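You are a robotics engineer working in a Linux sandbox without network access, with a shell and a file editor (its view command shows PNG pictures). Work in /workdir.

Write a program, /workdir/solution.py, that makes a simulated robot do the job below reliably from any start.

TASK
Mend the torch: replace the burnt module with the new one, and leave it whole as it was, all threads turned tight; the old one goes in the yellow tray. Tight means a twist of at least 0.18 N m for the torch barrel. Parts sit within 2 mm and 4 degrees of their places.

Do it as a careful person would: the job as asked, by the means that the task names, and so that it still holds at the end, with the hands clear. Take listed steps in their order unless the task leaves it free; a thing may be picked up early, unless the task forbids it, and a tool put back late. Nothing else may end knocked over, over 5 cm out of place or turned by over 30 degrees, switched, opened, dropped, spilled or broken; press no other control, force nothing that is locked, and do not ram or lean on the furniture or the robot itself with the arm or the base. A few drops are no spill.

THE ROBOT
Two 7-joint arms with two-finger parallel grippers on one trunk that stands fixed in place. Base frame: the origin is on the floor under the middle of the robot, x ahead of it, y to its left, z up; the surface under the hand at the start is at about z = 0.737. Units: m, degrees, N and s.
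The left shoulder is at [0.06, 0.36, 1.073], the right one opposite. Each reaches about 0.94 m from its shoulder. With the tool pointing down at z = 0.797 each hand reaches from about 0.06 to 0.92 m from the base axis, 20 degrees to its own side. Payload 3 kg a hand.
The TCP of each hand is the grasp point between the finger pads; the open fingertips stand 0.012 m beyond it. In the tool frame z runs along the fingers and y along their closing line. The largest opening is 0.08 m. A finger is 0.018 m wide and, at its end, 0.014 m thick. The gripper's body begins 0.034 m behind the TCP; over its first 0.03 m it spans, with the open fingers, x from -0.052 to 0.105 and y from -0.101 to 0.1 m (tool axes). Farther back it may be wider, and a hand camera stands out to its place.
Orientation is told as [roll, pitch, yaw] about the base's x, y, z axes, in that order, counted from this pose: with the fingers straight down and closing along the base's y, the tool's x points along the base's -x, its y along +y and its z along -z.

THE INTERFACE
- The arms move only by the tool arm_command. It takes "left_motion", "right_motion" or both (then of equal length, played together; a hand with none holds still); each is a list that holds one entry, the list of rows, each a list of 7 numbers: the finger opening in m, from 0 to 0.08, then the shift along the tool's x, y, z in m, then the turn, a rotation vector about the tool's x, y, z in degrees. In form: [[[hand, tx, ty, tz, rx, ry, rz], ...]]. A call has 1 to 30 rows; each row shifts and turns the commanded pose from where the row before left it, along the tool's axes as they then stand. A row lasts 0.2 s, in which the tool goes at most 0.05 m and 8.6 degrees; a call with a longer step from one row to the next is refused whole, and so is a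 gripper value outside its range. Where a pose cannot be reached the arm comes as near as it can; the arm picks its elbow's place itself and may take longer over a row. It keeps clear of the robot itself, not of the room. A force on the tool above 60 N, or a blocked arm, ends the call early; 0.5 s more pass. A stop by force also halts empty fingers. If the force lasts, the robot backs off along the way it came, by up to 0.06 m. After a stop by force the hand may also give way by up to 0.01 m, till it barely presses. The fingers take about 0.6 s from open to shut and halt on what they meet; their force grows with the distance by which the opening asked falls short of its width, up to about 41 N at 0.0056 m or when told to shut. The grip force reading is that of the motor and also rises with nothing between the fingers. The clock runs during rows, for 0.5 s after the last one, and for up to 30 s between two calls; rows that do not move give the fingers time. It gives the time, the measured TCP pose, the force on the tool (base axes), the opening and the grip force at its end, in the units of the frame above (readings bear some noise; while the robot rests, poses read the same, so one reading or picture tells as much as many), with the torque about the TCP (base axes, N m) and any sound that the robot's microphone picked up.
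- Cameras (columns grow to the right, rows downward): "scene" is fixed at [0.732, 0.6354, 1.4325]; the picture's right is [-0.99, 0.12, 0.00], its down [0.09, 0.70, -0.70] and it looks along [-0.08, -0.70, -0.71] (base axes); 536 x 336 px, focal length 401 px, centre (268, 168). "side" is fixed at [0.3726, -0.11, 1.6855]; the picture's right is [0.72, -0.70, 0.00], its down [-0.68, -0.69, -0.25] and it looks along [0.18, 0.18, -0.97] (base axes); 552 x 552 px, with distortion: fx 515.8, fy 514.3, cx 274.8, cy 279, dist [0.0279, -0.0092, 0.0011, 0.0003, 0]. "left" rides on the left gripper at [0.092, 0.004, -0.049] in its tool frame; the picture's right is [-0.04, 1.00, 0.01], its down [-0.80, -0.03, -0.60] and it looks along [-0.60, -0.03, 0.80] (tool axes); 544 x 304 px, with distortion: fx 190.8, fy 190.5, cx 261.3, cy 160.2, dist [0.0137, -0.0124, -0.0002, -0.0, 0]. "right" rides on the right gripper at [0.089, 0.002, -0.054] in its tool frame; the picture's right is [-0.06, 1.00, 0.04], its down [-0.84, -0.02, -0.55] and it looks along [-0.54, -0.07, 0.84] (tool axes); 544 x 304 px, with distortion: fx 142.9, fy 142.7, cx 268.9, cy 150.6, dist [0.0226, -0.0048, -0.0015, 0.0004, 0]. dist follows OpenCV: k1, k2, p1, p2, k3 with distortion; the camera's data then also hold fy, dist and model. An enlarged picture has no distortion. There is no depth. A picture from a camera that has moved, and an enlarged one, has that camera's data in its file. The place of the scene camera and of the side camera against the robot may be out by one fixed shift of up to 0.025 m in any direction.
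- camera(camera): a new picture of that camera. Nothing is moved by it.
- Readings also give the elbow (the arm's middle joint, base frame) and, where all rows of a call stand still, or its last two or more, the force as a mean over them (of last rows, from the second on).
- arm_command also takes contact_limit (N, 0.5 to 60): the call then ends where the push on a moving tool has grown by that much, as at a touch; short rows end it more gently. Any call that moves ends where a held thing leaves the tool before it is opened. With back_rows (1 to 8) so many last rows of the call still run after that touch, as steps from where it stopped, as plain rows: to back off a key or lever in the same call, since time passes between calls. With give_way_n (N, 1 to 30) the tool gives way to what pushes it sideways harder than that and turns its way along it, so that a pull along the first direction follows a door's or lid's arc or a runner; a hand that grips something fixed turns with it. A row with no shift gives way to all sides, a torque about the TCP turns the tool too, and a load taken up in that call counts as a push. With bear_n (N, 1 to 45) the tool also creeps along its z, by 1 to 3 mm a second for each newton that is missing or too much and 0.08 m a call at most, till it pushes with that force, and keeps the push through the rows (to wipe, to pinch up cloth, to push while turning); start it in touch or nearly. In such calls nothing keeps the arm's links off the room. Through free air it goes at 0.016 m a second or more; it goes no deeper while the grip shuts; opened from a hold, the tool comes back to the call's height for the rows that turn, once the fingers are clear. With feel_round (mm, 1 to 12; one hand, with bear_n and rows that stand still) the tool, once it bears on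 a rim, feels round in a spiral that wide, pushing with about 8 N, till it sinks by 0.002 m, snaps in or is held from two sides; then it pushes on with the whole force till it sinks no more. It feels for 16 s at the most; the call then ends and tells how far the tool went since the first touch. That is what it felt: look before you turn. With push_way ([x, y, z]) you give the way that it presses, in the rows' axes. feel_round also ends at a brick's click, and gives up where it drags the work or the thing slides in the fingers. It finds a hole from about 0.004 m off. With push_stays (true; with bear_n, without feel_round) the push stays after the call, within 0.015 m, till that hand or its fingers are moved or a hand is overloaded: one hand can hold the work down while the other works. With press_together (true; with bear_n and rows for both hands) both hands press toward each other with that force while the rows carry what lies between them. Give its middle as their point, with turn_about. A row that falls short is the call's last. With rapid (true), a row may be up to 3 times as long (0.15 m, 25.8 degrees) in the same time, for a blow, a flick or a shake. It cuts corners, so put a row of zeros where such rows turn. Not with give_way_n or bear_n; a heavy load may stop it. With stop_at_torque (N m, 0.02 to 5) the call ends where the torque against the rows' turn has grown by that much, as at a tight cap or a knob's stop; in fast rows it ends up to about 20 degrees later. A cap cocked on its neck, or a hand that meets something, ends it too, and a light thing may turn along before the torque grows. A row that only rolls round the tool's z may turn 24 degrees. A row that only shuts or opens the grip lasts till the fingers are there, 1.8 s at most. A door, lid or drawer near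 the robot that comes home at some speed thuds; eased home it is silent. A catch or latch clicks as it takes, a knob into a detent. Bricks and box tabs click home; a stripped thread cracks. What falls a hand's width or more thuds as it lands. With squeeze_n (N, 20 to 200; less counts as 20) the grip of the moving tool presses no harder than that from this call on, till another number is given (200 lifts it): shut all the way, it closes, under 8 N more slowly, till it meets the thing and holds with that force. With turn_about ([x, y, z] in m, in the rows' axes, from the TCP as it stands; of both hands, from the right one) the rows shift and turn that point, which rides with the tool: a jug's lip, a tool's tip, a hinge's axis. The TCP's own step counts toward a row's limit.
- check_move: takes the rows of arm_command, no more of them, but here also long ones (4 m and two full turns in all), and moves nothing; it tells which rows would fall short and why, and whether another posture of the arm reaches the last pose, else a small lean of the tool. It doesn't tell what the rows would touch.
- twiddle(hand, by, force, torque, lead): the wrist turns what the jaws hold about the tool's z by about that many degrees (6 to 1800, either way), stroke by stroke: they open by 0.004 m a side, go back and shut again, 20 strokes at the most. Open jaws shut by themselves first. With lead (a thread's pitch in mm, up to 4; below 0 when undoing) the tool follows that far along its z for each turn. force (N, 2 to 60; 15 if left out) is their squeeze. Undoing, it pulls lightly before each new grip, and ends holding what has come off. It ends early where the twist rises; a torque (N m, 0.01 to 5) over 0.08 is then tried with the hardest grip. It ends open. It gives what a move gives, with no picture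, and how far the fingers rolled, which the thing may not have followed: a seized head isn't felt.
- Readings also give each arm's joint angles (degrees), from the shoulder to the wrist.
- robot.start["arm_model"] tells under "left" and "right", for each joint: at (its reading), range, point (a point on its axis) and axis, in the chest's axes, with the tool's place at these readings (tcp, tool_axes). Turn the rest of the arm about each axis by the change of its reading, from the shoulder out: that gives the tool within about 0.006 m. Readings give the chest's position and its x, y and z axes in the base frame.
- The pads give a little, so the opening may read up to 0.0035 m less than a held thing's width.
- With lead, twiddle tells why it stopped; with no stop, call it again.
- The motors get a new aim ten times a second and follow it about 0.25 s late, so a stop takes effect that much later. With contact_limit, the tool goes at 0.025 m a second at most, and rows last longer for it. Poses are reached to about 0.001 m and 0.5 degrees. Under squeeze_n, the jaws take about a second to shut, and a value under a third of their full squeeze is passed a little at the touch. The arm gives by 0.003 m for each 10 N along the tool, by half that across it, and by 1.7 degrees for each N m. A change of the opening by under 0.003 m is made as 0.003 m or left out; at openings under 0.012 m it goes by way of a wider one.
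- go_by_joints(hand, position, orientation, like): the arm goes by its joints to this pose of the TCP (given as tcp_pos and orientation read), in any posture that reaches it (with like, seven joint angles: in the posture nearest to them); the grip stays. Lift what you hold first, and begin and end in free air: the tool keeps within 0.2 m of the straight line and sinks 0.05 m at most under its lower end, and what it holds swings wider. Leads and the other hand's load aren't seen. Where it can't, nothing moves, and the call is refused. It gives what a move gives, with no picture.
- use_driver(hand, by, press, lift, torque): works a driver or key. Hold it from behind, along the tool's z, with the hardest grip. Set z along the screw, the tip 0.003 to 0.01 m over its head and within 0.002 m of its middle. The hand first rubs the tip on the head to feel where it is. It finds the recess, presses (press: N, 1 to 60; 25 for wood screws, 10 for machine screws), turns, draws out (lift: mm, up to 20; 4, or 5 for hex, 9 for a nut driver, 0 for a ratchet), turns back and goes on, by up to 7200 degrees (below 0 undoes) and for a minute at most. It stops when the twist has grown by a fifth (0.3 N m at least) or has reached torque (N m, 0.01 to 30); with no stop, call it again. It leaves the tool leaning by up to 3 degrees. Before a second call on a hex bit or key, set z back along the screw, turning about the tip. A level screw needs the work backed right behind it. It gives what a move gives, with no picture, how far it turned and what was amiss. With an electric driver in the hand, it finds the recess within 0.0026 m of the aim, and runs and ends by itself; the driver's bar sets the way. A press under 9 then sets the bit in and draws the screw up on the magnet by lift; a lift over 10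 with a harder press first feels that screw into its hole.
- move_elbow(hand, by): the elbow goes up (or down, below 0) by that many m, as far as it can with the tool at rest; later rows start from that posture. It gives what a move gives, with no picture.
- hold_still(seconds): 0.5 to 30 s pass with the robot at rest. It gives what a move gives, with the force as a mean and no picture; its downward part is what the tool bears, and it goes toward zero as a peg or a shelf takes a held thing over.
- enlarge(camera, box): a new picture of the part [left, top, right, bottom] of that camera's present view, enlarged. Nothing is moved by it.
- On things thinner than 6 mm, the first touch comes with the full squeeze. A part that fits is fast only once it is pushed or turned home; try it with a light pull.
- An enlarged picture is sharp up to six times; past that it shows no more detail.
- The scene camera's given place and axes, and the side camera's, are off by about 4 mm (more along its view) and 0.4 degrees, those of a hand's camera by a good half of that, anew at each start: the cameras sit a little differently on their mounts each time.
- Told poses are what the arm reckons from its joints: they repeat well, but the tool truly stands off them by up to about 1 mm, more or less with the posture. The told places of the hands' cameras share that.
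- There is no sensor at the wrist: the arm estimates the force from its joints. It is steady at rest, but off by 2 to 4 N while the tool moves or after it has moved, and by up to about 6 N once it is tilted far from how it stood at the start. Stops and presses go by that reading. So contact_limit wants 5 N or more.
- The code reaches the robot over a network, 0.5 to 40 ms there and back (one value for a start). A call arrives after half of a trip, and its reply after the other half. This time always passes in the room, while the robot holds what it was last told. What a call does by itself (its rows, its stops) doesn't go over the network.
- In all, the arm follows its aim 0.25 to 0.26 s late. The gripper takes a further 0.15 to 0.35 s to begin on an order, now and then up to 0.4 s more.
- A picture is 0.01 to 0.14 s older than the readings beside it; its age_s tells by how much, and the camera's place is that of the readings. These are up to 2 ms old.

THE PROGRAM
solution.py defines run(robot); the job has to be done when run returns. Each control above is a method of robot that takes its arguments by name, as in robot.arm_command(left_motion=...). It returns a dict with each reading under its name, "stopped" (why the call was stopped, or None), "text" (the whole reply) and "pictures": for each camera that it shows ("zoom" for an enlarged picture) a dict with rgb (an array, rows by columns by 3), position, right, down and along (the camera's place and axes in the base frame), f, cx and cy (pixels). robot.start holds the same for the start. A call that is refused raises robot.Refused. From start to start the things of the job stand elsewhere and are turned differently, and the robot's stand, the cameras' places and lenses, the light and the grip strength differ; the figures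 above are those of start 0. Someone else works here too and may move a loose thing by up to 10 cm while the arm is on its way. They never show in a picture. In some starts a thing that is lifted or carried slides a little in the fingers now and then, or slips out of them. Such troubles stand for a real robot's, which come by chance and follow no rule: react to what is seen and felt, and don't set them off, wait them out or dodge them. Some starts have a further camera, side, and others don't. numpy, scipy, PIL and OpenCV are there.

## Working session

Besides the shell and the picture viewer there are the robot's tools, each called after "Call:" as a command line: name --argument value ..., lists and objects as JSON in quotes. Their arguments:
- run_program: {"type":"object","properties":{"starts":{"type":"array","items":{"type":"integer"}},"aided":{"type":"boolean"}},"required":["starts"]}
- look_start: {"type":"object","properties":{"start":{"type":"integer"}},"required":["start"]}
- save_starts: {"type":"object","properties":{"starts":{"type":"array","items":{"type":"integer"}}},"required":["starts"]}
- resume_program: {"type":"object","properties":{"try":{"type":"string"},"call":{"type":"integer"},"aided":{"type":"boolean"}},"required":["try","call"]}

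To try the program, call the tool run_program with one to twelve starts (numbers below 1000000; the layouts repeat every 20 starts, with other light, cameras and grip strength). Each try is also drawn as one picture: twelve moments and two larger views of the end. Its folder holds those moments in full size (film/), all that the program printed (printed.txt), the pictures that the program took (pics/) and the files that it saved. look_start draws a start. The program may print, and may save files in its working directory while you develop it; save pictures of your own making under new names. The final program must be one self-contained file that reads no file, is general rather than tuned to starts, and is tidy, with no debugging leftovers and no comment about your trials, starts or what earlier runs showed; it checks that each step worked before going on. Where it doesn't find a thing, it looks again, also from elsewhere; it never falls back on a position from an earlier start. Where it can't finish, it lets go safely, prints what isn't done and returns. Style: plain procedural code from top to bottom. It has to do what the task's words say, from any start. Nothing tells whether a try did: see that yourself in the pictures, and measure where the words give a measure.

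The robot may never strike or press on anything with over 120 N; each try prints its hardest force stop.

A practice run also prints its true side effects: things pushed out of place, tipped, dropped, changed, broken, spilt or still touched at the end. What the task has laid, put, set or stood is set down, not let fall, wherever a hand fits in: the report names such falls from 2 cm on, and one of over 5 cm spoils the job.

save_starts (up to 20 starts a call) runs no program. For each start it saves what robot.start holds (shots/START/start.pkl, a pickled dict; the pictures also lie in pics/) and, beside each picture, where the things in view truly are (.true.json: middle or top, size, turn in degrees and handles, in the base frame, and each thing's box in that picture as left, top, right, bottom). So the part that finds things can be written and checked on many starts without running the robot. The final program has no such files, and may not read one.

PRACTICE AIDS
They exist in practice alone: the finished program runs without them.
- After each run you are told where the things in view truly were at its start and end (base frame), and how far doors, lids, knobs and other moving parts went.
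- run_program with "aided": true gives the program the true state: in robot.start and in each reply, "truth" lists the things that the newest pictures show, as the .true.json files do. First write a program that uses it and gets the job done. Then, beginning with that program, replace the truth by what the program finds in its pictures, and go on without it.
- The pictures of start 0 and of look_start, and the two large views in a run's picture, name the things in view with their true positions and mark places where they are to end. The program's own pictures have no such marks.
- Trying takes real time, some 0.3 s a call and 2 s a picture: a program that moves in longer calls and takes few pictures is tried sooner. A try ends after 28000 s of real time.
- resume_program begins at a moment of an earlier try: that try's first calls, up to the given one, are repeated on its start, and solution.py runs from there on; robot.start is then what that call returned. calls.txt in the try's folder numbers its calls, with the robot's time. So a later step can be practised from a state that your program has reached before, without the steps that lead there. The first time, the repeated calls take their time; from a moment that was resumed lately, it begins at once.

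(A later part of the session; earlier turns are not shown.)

```bash
cd /workdir; sed -n 330,680p dev/final.py
```

```text
def carve(views):
    """How high things may stand on each cell: space is free where a view sees bare table through it."""
    masks = [bare_table(view) for view in views]
    seen = np.array([sample(view, mask, 0) for view, mask in zip(views, masks)])
    labels, _ = ndimage.label(np.sum(seen == 1, axis=0) > 0.5 * np.sum(seen == 0, axis=0))
    W["bare"] = labels == 1 + np.bincount(labels.ravel(), minlength=2)[1:].argmax()
    for view, mask in zip(views, masks):
        corners = np.float32([[0, 0], [0, 1], [1, 0], [1, 1]]) * 0.05 + W["seat"][:2]
        uv = project(view, np.c_[corners, np.full(4, W["table"])])
        warp = cv2.getPerspectiveTransform(np.float32((corners - CORNER)[:, ::-1] / CELL), np.float32(uv))
        mask &= cv2.warpPerspective(cv2.dilate(np.uint8(W["bare"]), None), warp, mask.shape[::-1])
    taken = ~W["bare"]
    overhang = ndimage.maximum_filter(taken, 7)
    heights = np.zeros(GRID.shape[:2])
    for level in LEVELS:
        seen = np.array([sample(view, mask, level) for view, mask in zip(views, masks)])
        taken = ~np.any(seen == 1, axis=0) & (taken | (overhang & (np.sum(seen == 0, axis=0) >= 4)))
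        heights[taken] = level + CELL
    top = cv2.fillConvexPoly(np.zeros(heights.shape), cv2.convexHull(cv2.findNonZero(np.uint8(W["bare"]))), 1)
    heights[(top.cumsum(0) == 0) & top.any(0)] = 0
    return heights


def beyond_rim(offsets, yaw):
    """How far points at these offsets from the tray's middle lie outside its rim."""
    turned = offsets @ turn(np.radians(yaw) * UP)[:2, :2]
    return np.max(np.abs(turned) - [0.04, 0.055], axis=-1)


def find_tray(views):
    """The middle and the yaw of the best yellow oblong, or None. The torch's block may be yellow too."""
    seen = np.array([sample(view, 2 * colour_maps(view["rgb"])["yellow"] - 1, 0.012) for view in views])
    yellow = np.nansum(seen, axis=0) / np.maximum(np.isfinite(seen).sum(0), 1) * (apart(GRID, W["seat"]) > 0.072)
    fits = []
    for yaw in range(-120, 60, 6):
        beyond = beyond_rim(GRID[:41, :41] - GRID[20, 20], yaw)
        inside, outside = ramp(beyond, 0, -0.008), ramp(beyond, 0, 0.008) * (beyond < 0.02)
        score = cv2.filter2D(yellow, -1, (inside / inside.sum() - outside / outside.sum()) / 2)
        fits.append((score.max(), yaw, score.argmax()))
    score, yaw, cell = max(fits)
    return dict(centre=GRID.reshape(-1, 2)[cell], yaw=yaw, support=score) if score > 0.45 else None


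def ground(skip=None):
    """The heights over the table of all that stands on it."""
    beyond = beyond_rim(GRID - W["tray"]["centre"], W["tray"]["yaw"])
    layers = [W["heights"], 0.055 * (apart(GRID, W["seat"]) < 0.04), 0.024 * (np.abs(beyond) < 0.004)]
    for kind, part in PARTS.items():
        if kind != skip:
            radius = max(size(kind, "radius"), extent(part, unit(part["axis"] * [1, 1, 0])))
            layers.append((part["centre"][2] + extent(part, UP) - W["table"]) * (apart(GRID, part["centre"]) < radius))
    return np.max(layers, axis=0)


def look_up(table, points):
    """The values of a map, of the grid or of the space above it, at these points."""
    cells = (points - [*CORNER, W["table"]])[..., :table.ndim] / CELL
    return ndimage.map_coordinates(table, np.moveaxis(cells, -1, 0), order=1, mode="nearest")


# ---------------------------------------------------------------- moving

def tool_axes(poses):
    return Rotation.from_euler("xyz", poses[..., 3:], degrees=True).as_matrix() * [-1, 1, -1]


def pose(hand="left"):
    roll, pitch, yaw = W["reading"][hand + "_orientation"]
    return np.array([*W["reading"][hand + "_tcp_pos"], roll, pitch, (yaw + 230) % 360 - 230])


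def rows_through(goals, step, swing=8, hand="left"):
    rows, here = [], pose(hand)
    for goal in goals:
        count = 1 + int(max(np.linalg.norm((goal - here)[:3]) / step, np.linalg.norm((goal - here)[3:]) / swing))
        axes = tool_axes(np.linspace(here, goal, count + 1))
        for before, after in zip(axes, axes[1:]):
            turning = np.degrees(Rotation.from_matrix(before.T @ after).as_rotvec())
            rows.append([W["opening"], *((goal - here)[:3] @ before / count), *turning])
        here = np.array(goal)
    return np.array(rows).tolist()


def command(rows, hand="left", **options):
    """Runs rows, and tells whether they ended at a touch that was asked for."""
    W["reading"] = W["robot"].arm_command(**{hand + "_motion": [rows]}, **options)
    stop = W["reading"]["stopped"]
    if stop and "as much as was asked" not in stop and "it sank" not in stop:
        raise RuntimeError(stop)
    return bool(stop)


def move(goals, step=0.03, hand="left", **options):
    """Goes straight from pose to pose, and tells whether a touch ended that."""
    rows = rows_through(goals, step, hand=hand)
    if any(command(rows[k:k + 30], hand, **options) for k in range(0, len(rows), 30)):
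        return True
    if np.linalg.norm((pose(hand) - goals[-1])[:3]) > 0.01:
        raise RuntimeError("the arm fell short of its goal")
    return False


def settle(goal):
    for _ in range(3):
        if np.linalg.norm((pose() - goal) / [0.0004, 0.0004, 0.001, 1, 1, 3]) > 1:
            move([goal], 0.003)


def grip(opening, **options):
    W["opening"] = float(min(opening, 0.08))
    command([[W["opening"], 0, 0, 0, 0, 0, 0]], **options)


def reachable(goal):
    return "every row is in reach" in W["robot"].check_move(left_motion=[rows_through([goal], 0.2, 60)])["text"]


def hand_points(poses, opening):
    """Points on the undersides of the fingers, the gripper's body and its camera: poses by pieces by points."""
    pieces = [(-0.009, 0.009, opening / 2, opening / 2 + 0.014, 0.012),
              (-0.01, 0.01, opening / 2, opening / 2 + 0.027, -0.015), (-0.025, 0.025, 0, 0.103, -0.034),
              (0.07, 0.115, 0, 0.02, -0.04), (-0.056, -0.028, 0, 0.03, -0.044)]
    points = [[(x, side * y, z) for x in np.linspace(x0, x1, 3) for y in np.linspace(y0, y1, 6) for side in (-1, 1)]
              for x0, x1, y0, y1, z in pieces]
    if W["held"]:
        depth = W["held"]["centre"][2] + extent(W["held"], UP)
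        radius = size(W["held"]["kind"], "radius")
        points.append([(radius * np.cos(a), radius * np.sin(a), depth) for a in np.radians(range(0, 360, 10))])
    return poses[:, None, None, :3] + np.einsum("nij,gpj->ngpi", tool_axes(poses), points)


def best_pose(poses, merits, kind):
    """The pose in reach that best joins its merit with room for the hand, opened for this part."""
    taken = LEVELS + CELL / 2 < ground(kind)[..., None]
    room = CELL * (ndimage.distance_transform_edt(~taken) - ndimage.distance_transform_edt(taken))
    gaps = look_up(room, hand_points(poses, 2 * size(kind, "radius") + 0.02)).min(2)
    for k in np.argsort(np.sum(np.maximum(1 - gaps / 0.03, 0) ** 2, axis=1) - merits)[:60]:
        if reachable(poses[k]) and reachable(poses[k] + 0.1 * RISE):
            return poses[k]
    raise RuntimeError(f"no pose for the {kind} is in reach")


def travel(goal):
    """Goes over all that stands in the way, and ends as low over the goal as is clear."""
    here = pose()
    path = np.linspace(here, goal, 2 + int(max(apart(here, goal) / 0.02, np.abs(goal - here)[3:].max() / 7)))
    tops = W["table"] + np.maximum(ndimage.maximum_filter(ground(), 5), 0.01 if W["held"] else 0.07)
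    points = hand_points(path, max(W["opening"], W["reading"]["left_grip_width"]))
    least = path[:, 2] + np.max(look_up(tops, points) + 0.015 - points[..., 2], axis=(1, 2))
    least[[0, -1]] = np.maximum(least, path[:, 2])[[0, -1]]
    arch = np.minimum(np.maximum.accumulate(least), np.maximum.accumulate(least[::-1])[::-1])
    path[:, 2] = ndimage.maximum_filter1d(arch, 3) if W["held"] else arch.max()
    if path[0, 2] > here[2] + 0.002:
        move(path[:1], 0.008 if W["held"] else 0.03)
    move([*path[1:], path[-1] + (least[-1] - path[-1, 2]) * RISE])


# ---------------------------------------------------------------- looking

def picture(target=None, radius=0.05):
    """An undistorted picture of the space round a target or, with none, of all ahead of the fingers."""
    camera, here = W["camera"], pose()
    if target is None:
        middle, half = [camera["cx"], camera["cy"] - 0.2 * camera["f"]], 0.5 * camera["f"]
    else:
        local = (target - here[:3]) @ tool_axes(here)
        middle, half = project(camera, local), radius * camera["f"] / np.linalg.norm(local - camera["position"])
    whole = np.array(camera["rgb"].shape[1::-1])
    half = whole * np.clip(half / whole[1], 1 / 12, 1 / 2)
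    middle = np.clip(middle, half, whole - half)
    box = [int(round(edge)) for edge in (*(middle - half), *(middle + half))]
    return dict(W["robot"].enlarge(camera="left", box=box)["pictures"]["zoom"])


def overlook(x, y, height, pitch, yaw):
    """Takes the hand high over this place, or as near to it as the arm goes."""
    goal = np.array([x, y, W["table"] + height, 0, pitch, yaw])
    for _ in range(12):
        if reachable(goal):
            move([goal], 0.045)
            return
        goal[:2] += 0.03 * unit(np.array([0.45, 0.25]) - goal[:2])


def glance(part):
    """Finds a part again from where the hand is, if it is still near its place."""
    view = picture(part["centre"], size(part["kind"], "radius") + 0.03)
    centres = lattice(part["centre"], [0.012, 0.012, 0], 0.0015)
    fit = measure(part["kind"], [view], centres, [part["axis"]], [0.01, 0.01, 0.0005, 0.02])
    if fit["support"] < 0.6 * SURE:
        raise RuntimeError(f"the {part['kind']} is not where it was")
    return fit


def examine(part):
    """Finds a part's pose near the given one from three sides."""
    kind, views = part["kind"], []
    for yaw in (-120, -35, 50)[::1 if pose()[5] < -35 else -1]:
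        overhead = np.array([*part["centre"], 0, 0, yaw]) + 0.07 * RISE
        while apart(overhead, W["shoulder"]) > 0.75:
            overhead[:2] += 0.01 * unit(W["shoulder"][:2] - overhead[:2])
        travel(overhead)
        views.append(picture(part["centre"], size(kind, "radius") + 0.03))
    loose = [0.01, 0.01, 0.01, 0.002 if kind == "seat" else 0.2]
    fit = measure(kind, views, lattice(part["centre"], [0.016, 0.016, 0.01], 0.002), [part["axis"]], loose, 0.002)
    if fit["support"] < 1.2 * SURE and kind != "seat":
        heights = np.linspace(1, -1, 120)
        around = np.sqrt(1 - heights ** 2) * np.exp(2.4j * np.arange(120))
        centres = lattice(part["centre"], [0.019, 0.019, 0.016], 0.003)
        other = measure(kind, views, centres, np.c_[around.real, around.imag, heights], loose, 0.003)
        fit = other if other["support"] > fit["support"] + 0.03 else fit
    return fit


def find_torch():
    """Searches the table for the standing barrel, and gives its middle and a sighting of it."""
    views = []
    for stands in ([(0.66, 0.24), (0.5, 0.12), (0.5, -0.1), (0.62, 0.0)], [(0.4, -0.25), (0.35, 0.05), (0.45, 0.4)]):
        for x, y in stands:
            overlook(x, y, 0.34, 20, -5)
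            views.append(picture())
        centres = lattice(np.array([0.55, 0.05, W["table"] + 0.075]), [0.3, 0.45, 0.022], 0.005)
        for centre, _, _ in sweep("barrel", views, centres, [UP], 0.005, 3):
            overlook(centre[0] - 0.06, centre[1], 0.3, 0, 0)
            view = picture(centre, 0.06)
            fit = measure("barrel", [view], lattice(centre, [0.016] * 3, 0.002), [UP], [0.03, 0.03, 0.03, 0.02], 0.002)
            if fit["support"] > SURE:
                return centre, sighting(view, fit)
    raise RuntimeError("the torch was not found")


def gauge_torch():
    """Looks at the barrel from far and near, which gives the scale, the camera's error and the heights."""
    centre, first = find_torch()
    sightings = [first]
    for dx, dy, dz, pitch, yaw in ((-0.06, -0.1, 0.22, 0, 45), (0, 0.12, 0.22, 0, -80), (0, 0, 0.1, 25, -20),
                                   (0, 0, 0.07, 0, 50), (0, 0, 0.07, 0, -30), (0, 0, 0.07, 0, -110)):
        overlook(centre[0] + dx, centre[1] + dy, centre[2] + dz - W["table"], pitch, yaw)
        view = picture(centre + 0.005 * UP, 0.052)
        fit = measure("barrel", [view], lattice(centre, [0.012] * 3, 0.002), [UP], [0.03, 0.03, 0.03, 0.02], 0.002)
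        if fit["support"] > SURE:
            sightings.append(sighting(view, fit))
            centre = calibrate(sightings)
    if len(sightings) < 5:
        raise RuntimeError("the torch could not be measured")
    W["seat"] = centre - (size("barrel", "home") + 0.0005) * UP
    W["table"] = W["seat"][2] - 0.006 - 0.039 * W["scale"]
    PARTS.update({kind: at_home(kind) for kind in ("barrel", "optics", "burnt module")})


def likely_poses(kind, views):
    """Yields poses that the views suggest for a part: standing ones first, then fallen, then perched."""
    step = 0.004 if kind == "barrel" else 0.0025
    places = lattice(np.array([*W["seat"][:2], W["table"]]) - [0.05, 0.07, 0], [0.22, 0.42, 0], step)
    places = places[look_up(np.float32(W["bare"]), places) < 0.5]
    for other in PARTS.values():
        places = places[apart(places, other["centre"]) > size(other["kind"], "radius")]
    on_axis = lattice(at_home(kind)["centre"] + 0.015 * UP, [0.005, 0.005, 0.02], step)
    lying = [turn(a * UP)[0] for a in np.radians(range(0, 360, 24))]
    perched = lattice(W["seat"] + 0.02 * UP, [0.065, 0.075, 0.045], 0.004)
    for centres, axes in ((np.vstack([places - size(kind, "foot") * UP, on_axis]), [UP]),
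                          (places + size(kind, "radius") * UP, [*lying, -UP]), (perched, [UP, *lying, -UP])):
        for centre, axis, score in sweep(kind, views, centres, axes, step, 4):
            if score > 0.2:
                yield dict(kind=kind, centre=centre, axis=axis)


def locate(kind, views):
    """Examines the likely poses of a part till it is found, and tells whether it was."""
    fits = []
    for guess in likely_poses(kind, views):
        if all(np.linalg.norm(guess["centre"] - fit["guess"]) > 0.015 for fit in fits):
            fits.append(dict(examine(guess), guess=guess["centre"]))
            if fits[-1]["support"] > SURE:
                PARTS[kind] = fits[-1]
                return True
    return False


def on_axis(part):
    return apart(part["centre"], W["seat"]) < 0.008 and part["axis"][2] > 0.98


def look_round():
    """Maps the table and finds the tray and every part that is not covered by another."""
    move([np.maximum(pose(), [-9, -9, W["table"] + 0.31, -999, -999, -999])])
    views = []
    for dx, dy, pitch, yaw in ((0.03, 0.02, 5, -130), (0.03, 0.24, 5, -115), (-0.14, 0.26, 10, -70),
                               (-0.16, 0.08, 15, -5), (-0.12, -0.06, 5, -90), (-0.16, -0.2, 15, -10),
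                               (-0.1, -0.32, 10, 40), (0.04, -0.16, 20, 50), (0.04, 0.04, 15, 55)):
        overlook(W["seat"][0] + dx, W["seat"][1] + dy, 0.31, pitch, yaw)
        views.append(picture())
    W["tray"] = find_tray(views)
    if not W["tray"]:
        raise RuntimeError("the tray was not found")
    heights, from_torch = carve(views), apart(GRID, W["seat"])
    heights[beyond_rim(GRID - W["tray"]["centre"], W["tray"]["yaw"]) < 0.02] = 0
    W["heights"] = np.where(from_torch < 0.14, np.minimum(heights, np.maximum(0.022, 1.5 * from_torch - 0.1)), heights)
    before = dict(PARTS)
    PARTS.clear()
    for kind in ("barrel", "optics", "lens", "reflector", "new module", "burnt module"):
        if kind in before and on_axis(before[kind]) and any(on_axis(part) for part in PARTS.values()):
            PARTS[kind] = before[kind]
        elif not (kind in ("lens", "reflector") and "optics" in PARTS) and not locate(kind, views) and kind != "optics":
            PARTS.update({name: part for name, part in before.items() if name not in PARTS and on_axis(part)})
            raise RuntimeError(f"the {kind} was not found")
    for kind, part in PARTS.items():
        W["heights"][(apart(GRID, part["centre"]) < size(kind, "radius") + 0.025) & (from_torch > 0.075)] = 0


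# ---------------------------------------------------------------- handling parts

def lean(axis):
    """The pitch at which the hand holds upright a part that has this axis in the tool's axes."""
    return np.degrees(np.arctan2(axis[..., 0], -axis[..., 2]))


def grip_pose(part):
    """The pose in which to take a part: across its axis, and so that it can be set down as upright as may be."""
    kind, axis = part["kind"], part["axis"]
    if abs(axis[2]) > 0.985:
        yaws = np.arange(-150, 56, 10)
    else:
        yaws = np.degrees(np.arctan2(axis[1], axis[0])) % 180 + np.array([-180, 0])
    poses = np.array([[*part["centre"], 0, pitch, yaw] for yaw in yaws[yaws < 90]
                      for pitch in ([0] if axis[2] > 0.985 else [-20, 0, 25, 50])])
    axes = tool_axes(poses)
    hold = np.minimum(SHAPES[kind]["hold"] / 1000, 0.004 + 0.012 * (axes[:, :, 2] @ axis) ** 8)
    poses[:, :3] -= hold[:, None] * axes[:, :, 2]
    poses[:, 2] = np.maximum(poses[:, 2], W["table"] + 0.0155)
    leans = lean(axis @ axes)
    merits = -np.abs(leans - np.clip(leans, *PITCH_RANGE)) / 40 - np.abs(poses[:, 4]) / 100
    return best_pose(poses, merits - np.abs(poses[:, 5] - WORK_YAW) / 1000, kind)


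def reach_for(kind, goal):
    """Brings the open fingers round a part, checking from above and from close by that it is still there."""
    W["opening"] = min(0.08, 2 * size(kind, "radius") + 0.022)
    offset = goal - [*PARTS[kind]["centre"], 0, 0, 0]
    travel(goal)
    for above in (True, False):
        PARTS[kind] = glance(PARTS[kind])
        goal = offset + [*PARTS[kind]["centre"], 0, 0, 0]
        if above:
            move([goal + (pose()[2] - goal[2]) * RISE, goal], 0.005, contact_limit=8)
        if np.linalg.norm((pose() - goal)[:3] / [0.012, 0.012, 0.004]) > 1:
            raise RuntimeError(f"the fingers did not get round the {kind}")
    settle(goal)
    return goal
```

```bash
cd /workdir; sed -n 680,1000p dev/final.py; cat dev/harness.py; cat dev/build.sh
```

```text
def in_tool(part):
    here = pose()
    return dict(part, centre=(part["centre"] - here[:3]) @ tool_axes(here), axis=part["axis"] @ tool_axes(here))


def carried(where):
    """The held part's pose with the hand at this pose."""
    axes, held = tool_axes(where), W["held"]
    return dict(held, centre=where[:3] + axes @ held["centre"], axis=axes @ held["axis"])


def shut_on(kind):
    grip(0, squeeze_n=200 if kind == "barrel" else 25)
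    if abs(W["reading"]["left_grip_width"] + 0.001 - 2 * size(kind, "radius")) > 0.003:
        raise RuntimeError(f"the fingers did not shut on the {kind}")


def check_hold():
    """Measures how the held part sits in the fingers, since it may have slid."""
    part, axes = carried(pose()), tool_axes(pose())
    kind = part["kind"]
    centres = part["centre"] + lattice(np.zeros(3), [0.01, 0, 0.012], 0.0015) @ axes.T
    leans = [turn(a * axes[:, 1]) @ part["axis"] for a in np.radians(range(-24, 25, 8))]
    view = picture(part["centre"], size(kind, "radius") + 0.025)
    fit = measure(kind, [view], centres, leans, [0.005, 0.005, 0.005, 0.1])
    if fit["support"] < 0.6 * SURE or W["reading"]["left_grip_width"] < 2 * size(kind, "radius") - 0.004:
        raise RuntimeError(f"the {kind} has slipped")
    W["held"] = in_tool(fit)


def pick(kind):
    reach_for(kind, grip_pose(PARTS[kind]))
    shut_on(kind)
    W["held"] = in_tool(PARTS.pop(kind))
    move([pose() + 0.02 * RISE], 0.004)
    check_hold()


def holding_pose(place, yaw, pitches=PITCH_RANGE):
    """The hand's pose at which the held part rests on this place, as upright as may be."""
    goal = np.array([0, 0, 0, 0, np.clip(lean(W["held"]["axis"]), *pitches), yaw])
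    part = carried(goal)
    goal[:3] = place + extent(part, -UP) * UP - part["centre"]
    return goal


def lower(place, yaw, pitches=PITCH_RANGE):
    """Carries the held part over a place and lowers it till it bears. Gives by how much it stands too high."""
    travel(holding_pose(place, yaw, pitches))
    check_hold()
    goal = holding_pose(place, yaw, pitches)
    settle(goal + (pose()[2] - goal[2]) * RISE)
    if not move([pose() - (pose()[2] - goal[2] + 0.008) * RISE], 0.002, contact_limit=6):
        raise RuntimeError(f"the {W['held']['kind']} met nothing to stand on")
    return pose()[2] - goal[2]


def release():
    """Opens the fingers and draws them back. Gives the pose in which the part was left."""
    part, W["held"] = W["held"] and carried(pose()), None
    grip(W["reading"]["left_grip_width"] + 0.014)
    move([pose() - [*(0.035 * tool_axes(pose())[:, 2]), 0, 0, 0]], 0.01)
    return part


def leave():
    """Lets go of the held part and finds how it stands."""
    part = release()
    PARTS[part["kind"]] = part
    fit = examine(part)
    if fit["support"] < 0.8 * SURE:
        raise RuntimeError(f"the {part['kind']} did not stay where it was put")
    PARTS[part["kind"]] = fit


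def free_spot():
    """A bare place near the torch, well off other things, and a yaw at which to set the held part there."""
    kind = W["held"]["kind"]
    places = lattice(np.array([*W["seat"][:2], W["table"]]), [0.19, 0.29, 0], 0.02)
    room = look_up(CELL * ndimage.distance_transform_edt(W["bare"] & (ground() == 0)), places)
    places, room = places[room > size(kind, "radius") + 0.012], room[room > size(kind, "radius") + 0.012]
    if not len(places):
        raise RuntimeError(f"there is no room for the {kind}")
    merits = 15 * np.minimum(room, 0.07) - 2 * apart(places, W["seat"]) - apart(places, pose())
    for other in (W["tray"], *PARTS.values()):
        merits += 8 * np.minimum(apart(places, other["centre"]), 0.13) * (apart(other["centre"], W["seat"]) > 0.03)
    yaws = np.arange(-140, 41, 20)
    offsets = np.array([holding_pose(np.zeros(3), yaw) for yaw in yaws])
    poses = (np.pad(places, ((0, 0), (0, 3)))[:, None] + offsets).reshape(-1, 6)
    turning = np.abs(yaws + 100) / 50 if offsets[0, 4] > 25 else np.abs(yaws - WORK_YAW) / 1000
    goal = best_pose(poses, (merits[:, None] - turning).ravel(), kind)
    return np.array([*carried(goal)["centre"][:2], W["table"]]), goal[5]


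def set_aside():
    place, yaw = free_spot()
    if lower(place, yaw) > 0.008:
        W["bare"] &= apart(GRID, place) > 0.04
        raise RuntimeError("something lies on the place that was free")
    leave()


def stand_up(kind, least=0.92):
    """Sets a fallen part down again and again, each time more upright."""
    for _ in range(5):
        if PARTS[kind]["axis"][2] > least:
            return
        pick(kind)
        set_aside()
    raise RuntimeError(f"the {kind} could not be stood up")


def let_go():
    """After a mishap, sets down whatever is still held and takes the hand clear."""
    try:
        if W["held"] and W["reading"]["left_grip_width"] > 0.01:
            travel(holding_pose(*free_spot()))
            move([pose() - (pose()[2] - W["table"] - 0.01) * RISE], 0.003, contact_limit=6)
    except RuntimeError as trouble:
        print("While setting down:", trouble)
    release()


# ---------------------------------------------------------------- the job

def case_follows():
    """Lifts the gripped barrel a little, and tells whether the front of the case rose with it."""
    lift = 0.008
    front = lattice(W["seat"] + np.array([-0.028, 0, -0.016]) * W["scale"], [0, 0.015, 0.008], 0.0007)

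    def tint(view, points):
        colours = cv2.remap(np.float32(view["rgb"]), np.float32(project(view, points)[None]), None, cv2.INTER_LINEAR)[0]
        redness = colours[:, 0] - colours[:, 1]
        return unit(redness - redness.mean())

    before, start = tint(picture(front.mean(0), 0.03), front), pose()
    move([start + lift * RISE], 0.002)
    view = picture(front.mean(0), 0.03)
    return before @ tint(view, front + (pose() - start)[:3]) > max(0.5, before @ tint(view, front))


def unscrew():
    """Turns the barrel until it lifts off without the case, and ends holding it."""
    grip_height = (SHAPES["barrel"]["hold"] + 3) / 1000
    goal = reach_for("barrel", np.array([*PARTS["barrel"]["centre"], 0, 0, WORK_YAW]) + grip_height * RISE)
    opening = min(0.08, 2 * size("barrel", "radius") + 0.012)
    for strokes in (9 if W["screwed"] else 0, 5, 5, 5):
        for _ in range(strokes):
            move([[*goal[:5], -100]])
            shut_on("barrel")
            command([[0, 0, 0, 0, 0, 0, -15]] * 10)
            grip(opening)
        move([goal])
        shut_on("barrel")
        W["screwed"] = False
        held = in_tool(dict(PARTS["barrel"], centre=PARTS["barrel"]["centre"] + 0.003 * UP))
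        if not case_follows():
            W["held"] = held
            del PARTS["barrel"]
            return check_hold()
        move([goal], 0.002, contact_limit=10)
        grip(opening)
    raise RuntimeError("the barrel does not come off")


def in_tray(part):
    beyond = beyond_rim(part["centre"][:2] - W["tray"]["centre"], W["tray"]["yaw"])
    return beyond < -0.01 and part["centre"][2] < W["table"] + 0.025


def discard():
    """Sets the held burnt module in the tray, which may have been moved since it was seen."""
    for height in (0.03, 0.03, 0.15, 0.03, 0.03):
        place, yaw = np.array([*W["tray"]["centre"], W["table"] + 0.004]), W["tray"]["yaw"]
        skews = np.array([-20, 0, 20] * 2)
        yaws = yaw + skews + np.repeat([0, -180 if yaw > -30 else 180], 3)
        poses = np.array([holding_pose(place, option, (0, 0)) for option in yaws])
        goal = best_pose(poses, -np.abs(skews) / 200 - np.abs(yaws + 45) ** 2 / 40000, "burnt module")
        travel(goal + height * RISE)
        tray = find_tray([picture(place, 0.2)])
        W["tray"] = tray or W["tray"]
        if tray and apart(tray["centre"], place) < 0.012:
            if lower(place, goal[5], (0, 0)) > 0.008:
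                break
            leave()
            if in_tray(PARTS["burnt module"]):
                return
            break
    raise RuntimeError("the burnt module did not get into the tray")


def seated(kind):
    miss = PARTS[kind]["centre"] - at_home(kind)["centre"]
    return np.linalg.norm(miss[:2]) < 0.0035 and abs(miss[2]) < 0.002 and PARTS[kind]["axis"][2] > np.cos(np.radians(4))


def insert(kind, below):
    """Lowers the held part to its place over the one below; the barrel only as far as its thread."""
    place = np.array([*below["centre"][:2], at_home(kind)["centre"][2] + size(kind, "foot")])
    for nudge in ((0, 0, 0), (0.0012, 0, 0), (-0.0012, 0, 0), (0, 0.0012, 0), (0, -0.0012, 0)):
        high = lower(place + nudge, WORK_YAW)
        if kind == "new module" and 0.003 < high < 0.012:
            high -= pose()[2]
            command([[0] * 7] * 3, bear_n=8, feel_round=4)
            high += pose()[2]
        if high < (0.012 if kind == "barrel" else 0.002):
            return
    raise RuntimeError(f"the {kind} does not go into its place")


def tighten():
    """Screws the barrel down until the twist is met twice over, the second time at once."""
    W.update(held=None, screwed=True)
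    PARTS["barrel"] = at_home("barrel")
    for _ in range(5):
        reply = W["reading"] = W["robot"].twiddle(hand="left", by=1500, force=25, lead=2, torque=TWIST)
        W["opening"] = min(0.08, reply["left_grip_width"])
        move([[*pose()[:2], at_home("barrel")["centre"][2] + 0.018, 0, 0, WORK_YAW]])
        if "rose to the torque" in (reply["stopped"] or "") and abs(reply["fingers rolled"]) < 20:
            release()
            PARTS["barrel"] = examine(PARTS["barrel"])
            if seated("barrel"):
                return
            break
    raise RuntimeError("the barrel did not screw down tight")


def mend():
    """Does whatever is still to do, as the parts now lie."""
    inner = ["new module", *(["optics"] if "optics" in PARTS else ["reflector", "lens"])]
    done = 0
    while done < len(inner) and seated(inner[done]):
        done += 1
    for kind in SHAPES:
        if kind in PARTS and kind not in inner[:done] + ["burnt module"]:
            if apart(PARTS[kind]["centre"], W["seat"]) < size(kind, "radius") + 0.032:
                if kind == "barrel" and on_axis(PARTS[kind]):
                    unscrew()
                else:
                    pick(kind)
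                set_aside()
    if not in_tray(PARTS["burnt module"]):
        stand_up("burnt module", -0.5)
        pick("burnt module")
        discard()
    if not done:
        seat = examine(at_home("seat"))
        if seat["support"] < 0.6 * SURE:
            raise RuntimeError("the seat is not clear")
        W["seat"] = seat["centre"]
    for k, kind in list(enumerate(inner))[done:]:
        stand_up(kind)
        pick(kind)
        insert(kind, PARTS[inner[k - 1]] if k else at_home("seat"))
        leave()
        if not seated(kind):
            raise RuntimeError(f"the {kind} does not sit right")
    stand_up("barrel")
    pick("barrel")
    insert("barrel", at_home("seat"))
    tighten()


def make_ready(robot):
    """Notes how the left camera sits on its hand, and takes the right arm out of the way."""
    PARTS.clear()
    W.update(robot=robot, reading=robot.start, opening=0.08, held=None, screwed=True, seat=None,
             table=ROUGH_TABLE, scale=1.0, mount_error=np.zeros(6), shoulder=np.array([0.06, 0.36]))
    camera, here = robot.start["pictures"]["left"], pose()
    W["camera"] = dict(camera, position=(camera["position"] - here[:3]) @ tool_axes(here),
                       **{way: camera[way] @ tool_axes(here) for way in ("right", "down", "along")})
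    for hand, then in (("right", [[0.36, -0.56, 1.12, 0, 0, -20]]), ("left", [])):
        here = pose(hand)
        move([here + max(0, ROUGH_TABLE + 0.34 - here[2]) * RISE, *then], 0.04, hand)


def run(robot):
    make_ready(robot)
    for _ in range(10):
        try:
            if W["seat"] is None:
                gauge_torch()
            look_round()
            mend()
            print("The torch is mended and the burnt module is in the tray.")
            break
        except RuntimeError as trouble:
            print("Trouble:", trouble)
            let_go()
    else:
        print("Not done: the torch is not mended.")
    move([pose() + max(0, W["table"] + 0.34 - pose()[2]) * RISE])


# ================= development harness (not part of the final program)
import pickle as _pk, time as _tm, traceback as _tb, io as _io, contextlib as _cx
_H = dict(T={}, n=0, calls=0, clock=0, picks=0, armed=None, log=None)
_NAME = {'barrel':'torch barrel','optics':'torch reflector','reflector':'torch reflector','lens':'torch lens','new module':'new module','burnt module':'burnt module','seat':'torch case'}
def _log(*a): print(f"{_H['calls']:4d} {_H['clock']:6.1f} p{_H['n']:03d}", *a, file=_H['log'], flush=True)
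def _r(x, k=1000, d=1): return str(np.round(np.array(x) * k, d).tolist()).replace(', ', ' ')
class _Robot:
    def __init__(s, r): s.r = r; s.start = r.start; s.Refused = r.Refused; s.note(r.start)
    def note(s, r):
        _H['clock'] = r.get('clock', _H['clock'])
        T = r.get('truth') or []
        for o in (T['things'] if isinstance(T, dict) else T):
            if o['name'] == 'leaflet' and abs(o['centre'][1] - .08) > .25: continue
            _H['T'][o['name']] = {**_H['T'].get(o['name'], {}), **o}
    def __getattr__(s, name):
        def call(**kw):
            if name == 'arm_command' and _H['armed'] is not None and W['held'] and 'left_motion' in kw:
                rows = kw['left_motion'][0]; d = np.cumsum([np.linalg.norm(r[1:4]) for r in rows])
                if d[-1] >= _H['armed']:
                    k = int(np.argmax(d >= _H['armed'])); _H['armed'] = None; w = min(.08, W['reading']['left_grip_width'] + .008)
                    rows = rows[:k] + [[w] + r[1:] for r in rows[k:k + 3]]
                    _H['calls'] += 1; r = s.r.arm_command(**dict(kw, left_motion=[rows])); s.note(r); _log('STAGED DROP', W['held']['kind'], r['left_tcp_pos'])
                    return dict(r, stopped='staged: the held thing left the tool', left_grip_width=w)
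                _H['armed'] -= d[-1]
            _H['calls'] += 1; r = getattr(s.r, name)(**kw); s.note(r)
            if name == 'enlarge':
                _H['n'] += 1; z = dict(r['pictures']['zoom']); r['pictures']['zoom']['n'] = _H['n']
                z.update(png=cv2.imencode('.png', z.pop('rgb'))[1], n=_H['n'], truth=dict(_H['T']), pose=pose(), W={k: W.get(k) for k in ('scale','mount_error','seat','table','held','tray')})
                _pk.dump(z, open(f"p{_H['n']:03d}.pkl", 'wb'))
            if name == 'twiddle': _log('twiddle', r['fingers rolled'], r['strokes'], r['stopped'], r['left_orientation'])
            if name == 'check_move' and 'every row' not in r['text']: _H['unreach'] = _H.get('unreach', 0) + 1
            if name == 'arm_command' and 'feel_round' in kw: _log('FEEL', r['stopped'])
            for k, v in r.items():
                if 'sound' in k or 'heard' in k: _log('SOUND', k, v)
            return r
        return call
def _fit(f):
    o = _H['T'].get(_NAME[f['kind']]); t = f"{f['kind']} sup {f.get('support', 0):.2f} at {_r(f['centre'] - [0, 0, W['table']])} tilt {np.degrees(np.arccos(np.clip(f['axis'][2], -1, 1))):.1f}"
    if W.get('seat') is not None and apart(f['centre'], W['seat']) < .01: t += f" home {_r(f['centre'] - at_home(f['kind'])['centre'])}"
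    return t + (f" | err {_r(f['centre'] - o['centre'])} true tilt {o.get('tilt')}" if o else '')
def _wrap(name, after):
    f = globals()[name]
    def g(*a, **k):
        t = _tm.process_time(); r = f(*a, **k); m = after(r, *a, **k)
        if m is not None: _log(name, m, f'({_tm.process_time() - t:.0f}s)' if _tm.process_time() - t > 3 else '')
        return r
    globals()[name] = g
def _took(r, *a):
    _H['picks'] += 1
    for n, d in _DROPS(_H['rng']):
        if n == _H['picks']: _H['armed'] = d
_wrap('measure', lambda r, kind, views, c, axes, *a, **k: f"v{len(views)} a{len(axes)} {'HELD ' if W['held'] else ''}" + _fit(r))
_wrap('sweep', lambda r, kind, views, c, axes, *a: f"{kind} {len(c)}x{len(axes)} " + ' '.join(f"{_r(p[0] - [0, 0, W['table']], d=0)}:{p[2]:.2f}" for p in r) if len(views) > 3 else None)
_wrap('gauge_torch', lambda r: f"scale {W['scale']:.3f} table {W['table']:.4f} true {_H['T'].get('new module', {}).get('foot_top_z')} seat {_r(W['seat'])} mount {_r(W['mount_error'])}")
_wrap('find_tray', lambda r, v: f"{r} true {[_H['T'].get('yellow tray', {}).get(k) for k in ('centre', 'yaw')]}")
_wrap('best_pose', lambda r, p, m, kind: f"{kind} {_r(r[:3] - [0, 0, W['table']], d=0)} {_r(r[3:], 1, 0)} unreach {_H.get('unreach', 0)}")
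_wrap('lower', lambda r, *a: f"high {r * 1000:.1f} F {W['reading']['left_wrist_force']}")
_wrap('shut_on', lambda r, kind: None if kind == 'barrel' and pose()[5] < -90 else f"{kind} dw {(W['reading']['left_grip_width'] - 2 * size(kind, 'radius')) * 1000:.1f}")
_wrap('check_hold', lambda r: f"in hand {_r(W['held']['centre'])} lean {lean(W['held']['axis']):.1f}")
_wrap('case_follows', lambda r: r)
_wrap('move', lambda r, g, *a, **k: f"carry top {(max(p[2] for p in g) - W['table']) * 1000:.0f} end {(g[-1][2] - W['table']) * 1000:.0f}" if W['held'] and len(g) > 2 else None)
_wrap('look_round', lambda r: _pk.dump(dict(heights=W['heights'], bare=W['bare'], ground=ground(), parts=PARTS, truth=_H['T']), open(f"map{_H['n']:03d}.pkl", 'wb')) or list(PARTS))
_wrap('pick', _took); _wrap('unscrew', _took)
_run = run
def run(robot):
    _H['log'] = open('log.txt', 'w'); rb = _Robot(robot); seed = int(abs(sum(robot.start['left_joint angles'] + robot.start['left_tcp_pos'])) * 1e4 + robot.start['pictures']['left']['f'] * 100)
    _H['rng'] = seed; out = print
    globals()['print'] = lambda *a, **k: out(*a, **k) if k else (_log('PRINT', *a), out(*[str(x)[:70] for x in a]))
    try: _run(rb)
    except Exception: _log(_tb.format_exc()); out(_tb.format_exc()[-300:])
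    _log('END', {n: (o.get('centre'), o.get('tilt')) for n, o in _H['T'].items() if n in _NAME.values()})
def _DROPS(seed): return []
#!/bin/bash
# build.sh [extra python appended]   -> development build with logging;   build.sh clean -> the deliverable
cd /workdir
if [ "$1" = clean ]; then cp dev/final.py solution.py; else cat dev/final.py dev/harness.py > solution.py; echo "$1" >> solution.py; fi
python3 -c "import ast;ast.parse(open('solution.py').read())" && wc -l dev/final.py
```

```bash
cd /workdir; ls runs/020_start3 | grep -v '^p[0-9]' | head; sed -n '/look_round/,$p' runs/020_start3/log.txt | cut -c1-200 | head -50
```

```text
calls.txt
film
film.png
log.txt
map026.pkl
map046.pkl
pics
printed.txt
solution.py
  78   80.8 p026 look_round ['barrel', 'optics', 'new module', 'burnt module'] (4s)
  81   85.2 p027 measure v1 a1 barrel sup 0.80 at [515.5 58.1 71.7] tilt 0.2 home [-0.1 -0.4 0.5] | err [-0.5 -0.9 0.5] true tilt 0 
  83   87.5 p028 measure v1 a1 barrel sup 0.82 at [515.9 58.5 71.8] tilt 0.1 home [0.4 0.1 0.6] | err [-0.1 -0.5 0.6] true tilt 0 
 122  176.4 p028 shut_on barrel dw -0.2 
 125  178.0 p030 case_follows False 
 126  178.0 p031 measure v1 a7 HELD barrel sup 0.89 at [516.3 58.2 85.0] tilt 0.2 home [0.7 -0.3 13.8] | err [-0.7 0.2 -0.2] true tilt 0 
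 126  178.0 p031 check_hold in hand [-0.9 -0.2 12.6] lean 0.1 
 128  178.0 p031 best_pose barrel [415.0 199.0 42.0] [0.0 0.0 0.0] unreach 0 
 129  180.7 p031 PRINT Trouble: stopped in row 8 (left hand): the held thing left the tool; the commanded pose is now the measured one
 131  180.7 p031 best_pose barrel [415.0 199.0 42.0] [0.0 0.0 0.0] unreach 0 
 132  184.0 p031 move carry top 158 end 67 
 163  216.6 p040 find_tray {'centre': array([0.405, 0.055]), 'yaw': 18, 'support': np.float64(0.8242401083786012)} true [[0.41, 0.055, 0.744], 113.0] 
 163  216.6 p040 sweep barrel 11465x1 [516.0 58.0 78.0]:0.91 [516.0 58.0 66.0]:0.80 [516.0 58.0 90.0]:0.68 [514.0 56.0 30.0]:0.60 
 169  227.3 p043 measure v3 a1 barrel sup 0.72 at [516.0 58.1 77.0] tilt 0.2 home [0.5 -0.4 5.8] | err [0.0 -0.9 -0.2] true tilt 0 
 169  227.3 p043 sweep new module 28946x1 [506.0 -82.0 14.0]:0.86 [631.0 -92.0 14.0]:0.25 [556.0 108.0 14.0]:0.23 [636.0 -114.0 14.0]:0.23 
 178  241.8 p046 measure v3 a1 new module sup 0.81 at [507.3 -80.0 14.8] tilt 0.1 | err [-0.7 -0.0 0.6] true tilt 0 
 178  241.8 p046 look_round ['barrel', 'optics', 'new module', 'burnt module'] 
 181  246.2 p047 measure v1 a1 barrel sup 0.85 at [516.1 58.3 77.2] tilt 0.2 home [0.6 -0.1 6.0] | err [0.1 -0.7 -0.0] true tilt 0 
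 183  249.5 p048 measure v1 a1 barrel sup 0.85 at [515.9 58.0 77.0] tilt 0.2 home [0.4 -0.5 5.8] | err [-0.1 -1.0 -0.2] true tilt 0 
 188  254.2 p048 shut_on barrel dw -0.2 
 191  255.8 p050 case_follows True 
 204  284.5 p050 PRINT Trouble: stopped in row 9 (left hand): the held thing left the tool; the commanded pose is now the measured one
 234  310.8 p059 find_tray {'centre': array([0.405, 0.055]), 'yaw': 18, 'support': np.float64(0.8272965162039877)} true [[0.41, 0.055, 0.744], 113.0] 
 234  310.8 p059 sweep barrel 11559x1 [534.0 96.0 30.0]:0.38 [538.0 28.0 30.0]:0.37 [530.0 64.0 30.0]:0.36 [534.0 76.0 30.0]:0.36 
 242  325.6 p062 measure v3 a1 barrel sup 0.20 at [535.7 96.0 36.4] tilt 0.7 | err [-51.3 45.0 -5.8] true tilt 102 
 242  325.6 p062 measure v3 a120 barrel sup 0.25 at [521.6 90.6 23.5] tilt 103.9 | err [-65.4 39.6 -18.7] true tilt 102 
 250  339.3 p065 measure v3 a1 barrel sup 0.21 at [535.1 37.0 35.6] tilt 2.0 | err [-51.9 -14.0 -6.5] true tilt 102 
 250  339.3 p065 measure v3 a120 barrel sup 0.27 at [519.0 46.0 45.1] tilt 81.0 | err [-68.0 -5.0 2.9] true tilt 102 
 256  349.9 p068 measure v3 a1 barrel sup 0.21 at [525.6 66.4 27.1] tilt 0.7 | err [-61.4 15.4 -15.1] true tilt 102 
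 256  349.9 p068 measure v3 a120 barrel sup 0.29 at [520.7 62.3 15.0] tilt 103.2 home [5.2 3.8 -56.1] | err [-66.3 11.3 -27.1] true tilt 102 
 256  349.9 p068 sweep barrel 11460x16 [594.0 48.0 27.0]:0.69 [522.0 48.0 27.0]:0.59 [530.0 64.0 27.0]:0.56 [522.0 60.0 27.0]:0.56 (5s)
 263  366.5 p071 measure v3 a1 barrel sup 0.37 at [588.9 50.0 39.0] tilt 93.1 | err [1.9 -1.0 -3.1] true tilt 102 
 263  366.5 p071 measure v3 a120 barrel sup 0.38 at [587.8 51.3 40.8] tilt 98.9 | err [0.8 0.3 -1.4] true tilt 102 
 269  377.5 p074 measure v3 a1 barrel sup 0.30 at [523.2 61.9 33.6] tilt 90.8 home [7.6 3.4 -37.5] | err [-63.8 9.9 -8.5] true tilt 103 
 269  377.5 p074 measure v3 a120 barrel sup 0.29 at [519.1 64.3 18.4] tilt 103.7 home [3.5 5.8 -52.7] | err [-67.9 12.3 -23.7] true tilt 103 
 269  377.5 p074 sweep barrel 28083x17 [520.0 34.0 40.0]:0.59 [524.0 46.0 36.0]:0.58 [520.0 54.0 24.0]:0.58 [520.0 62.0 20.0]:0.58 (5s)
 277  394.0 p077 measure v3 a1 barrel sup 0.24 at [523.9 44.3 49.0] tilt 89.1 | err [-63.1 -7.7 6.8] true tilt 103 
 277  394.0 p077 measure v3 a120 barrel sup 0.26 at [516.8 52.5 33.0] tilt 117.3 home [1.2 -6.0 -38.2] | err [-70.2 0.5 -9.2] true tilt 103 
 277  394.0 p077 PRINT Trouble: the barrel was not found
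 307  423.2 p086 find_tray {'centre': array([0.405, 0.055]), 'yaw': 18, 'support': np.float64(0.8278885145046343)} true [[0.41, 0.055, 0.744], 113.0] 
 307  423.2 p086 sweep barrel 11544x1 [542.0 84.0 30.0]:0.39 [534.0 92.0 30.0]:0.39 [538.0 32.0 30.0]:0.38 [534.0 76.0 30.0]:0.36 
 314  436.6 p089 measure v3 a1 barrel sup 0.23 at [535.5 71.7 39.7] tilt 1.7 | err [-51.5 19.7 -2.5] true tilt 103 
 314  436.6 p089 measure v3 a120 barrel sup 0.26 at [522.4 87.5 14.6] tilt 100.3 | err [-64.6 35.5 -27.6] true tilt 103 
 322  450.2 p092 measure v3 a1 barrel sup 0.20 at [535.2 42.7 37.1] tilt 1.0 | err [-51.8 -9.3 -5.0] true tilt 103 
 322  450.2 p092 measure v3 a120 barrel sup 0.25 at [525.7 51.2 35.1] tilt 81.5 | err [-61.3 -0.8 -7.0] true tilt 103 
 322  450.2 p092 sweep barrel 11445x16 [594.0 48.0 27.0]:0.67 [518.0 48.0 27.0]:0.57 [530.0 64.0 27.0]:0.57 [594.0 60.0 27.0]:0.57 (5s)
 328  465.3 p095 measure v3 a1 barrel sup 0.41 at [589.5 50.0 38.0] tilt 95.6 | err [2.5 -2.0 -4.2] true tilt 103 
 328  465.3 p095 measure v3 a120 barrel sup 0.41 at [587.9 51.3 40.5] tilt 99.0 | err [0.9 -0.7 -1.7] true tilt 103 
 334  476.5 p098 measure v3 a1 barrel sup 0.26 at [531.3 58.7 27.7] tilt 89.9 | err [-55.7 6.7 -14.5] true tilt 102 
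 334  476.5 p098 measure v3 a120 barrel sup 0.27 at [528.3 63.5 12.2] tilt 87.7 | err [-58.7 11.5 -30.0] true tilt 102 
```

```bash
cd /workdir; sed -n '60,70p;186,206p' runs/020_start3/calls.txt | cut -c1-260
```

```text
60 52.7 s enlarge
61 52.7 s check_move
62 54.4 s arm_command
63 54.4 s enlarge
64 59.2 s arm_command
65 59.2 s enlarge
66 62.5 s arm_command
67 62.6 s enlarge
68 65.9 s arm_command
69 65.9 s enlarge
70 69.1 s arm_command
186 251.8 s arm_command
187 252.6 s arm_command
188 254.2 s arm_command
189 254.2 s enlarge
190 255.8 s arm_command
191 255.8 s enlarge
192 257.1 s arm_command
193 258.0 s arm_command
194 260.8 s arm_command
195 262.4 s arm_command
196 264.9 s arm_command
197 266.3 s arm_command
198 270.6 s arm_command
199 272.2 s arm_command
200 274.9 s arm_command
201 276.4 s arm_command
202 280.7 s arm_command
203 282.4 s arm_command
204 284.5 s arm_command
205 285.7 s arm_command
206 287.0 s arm_command
```

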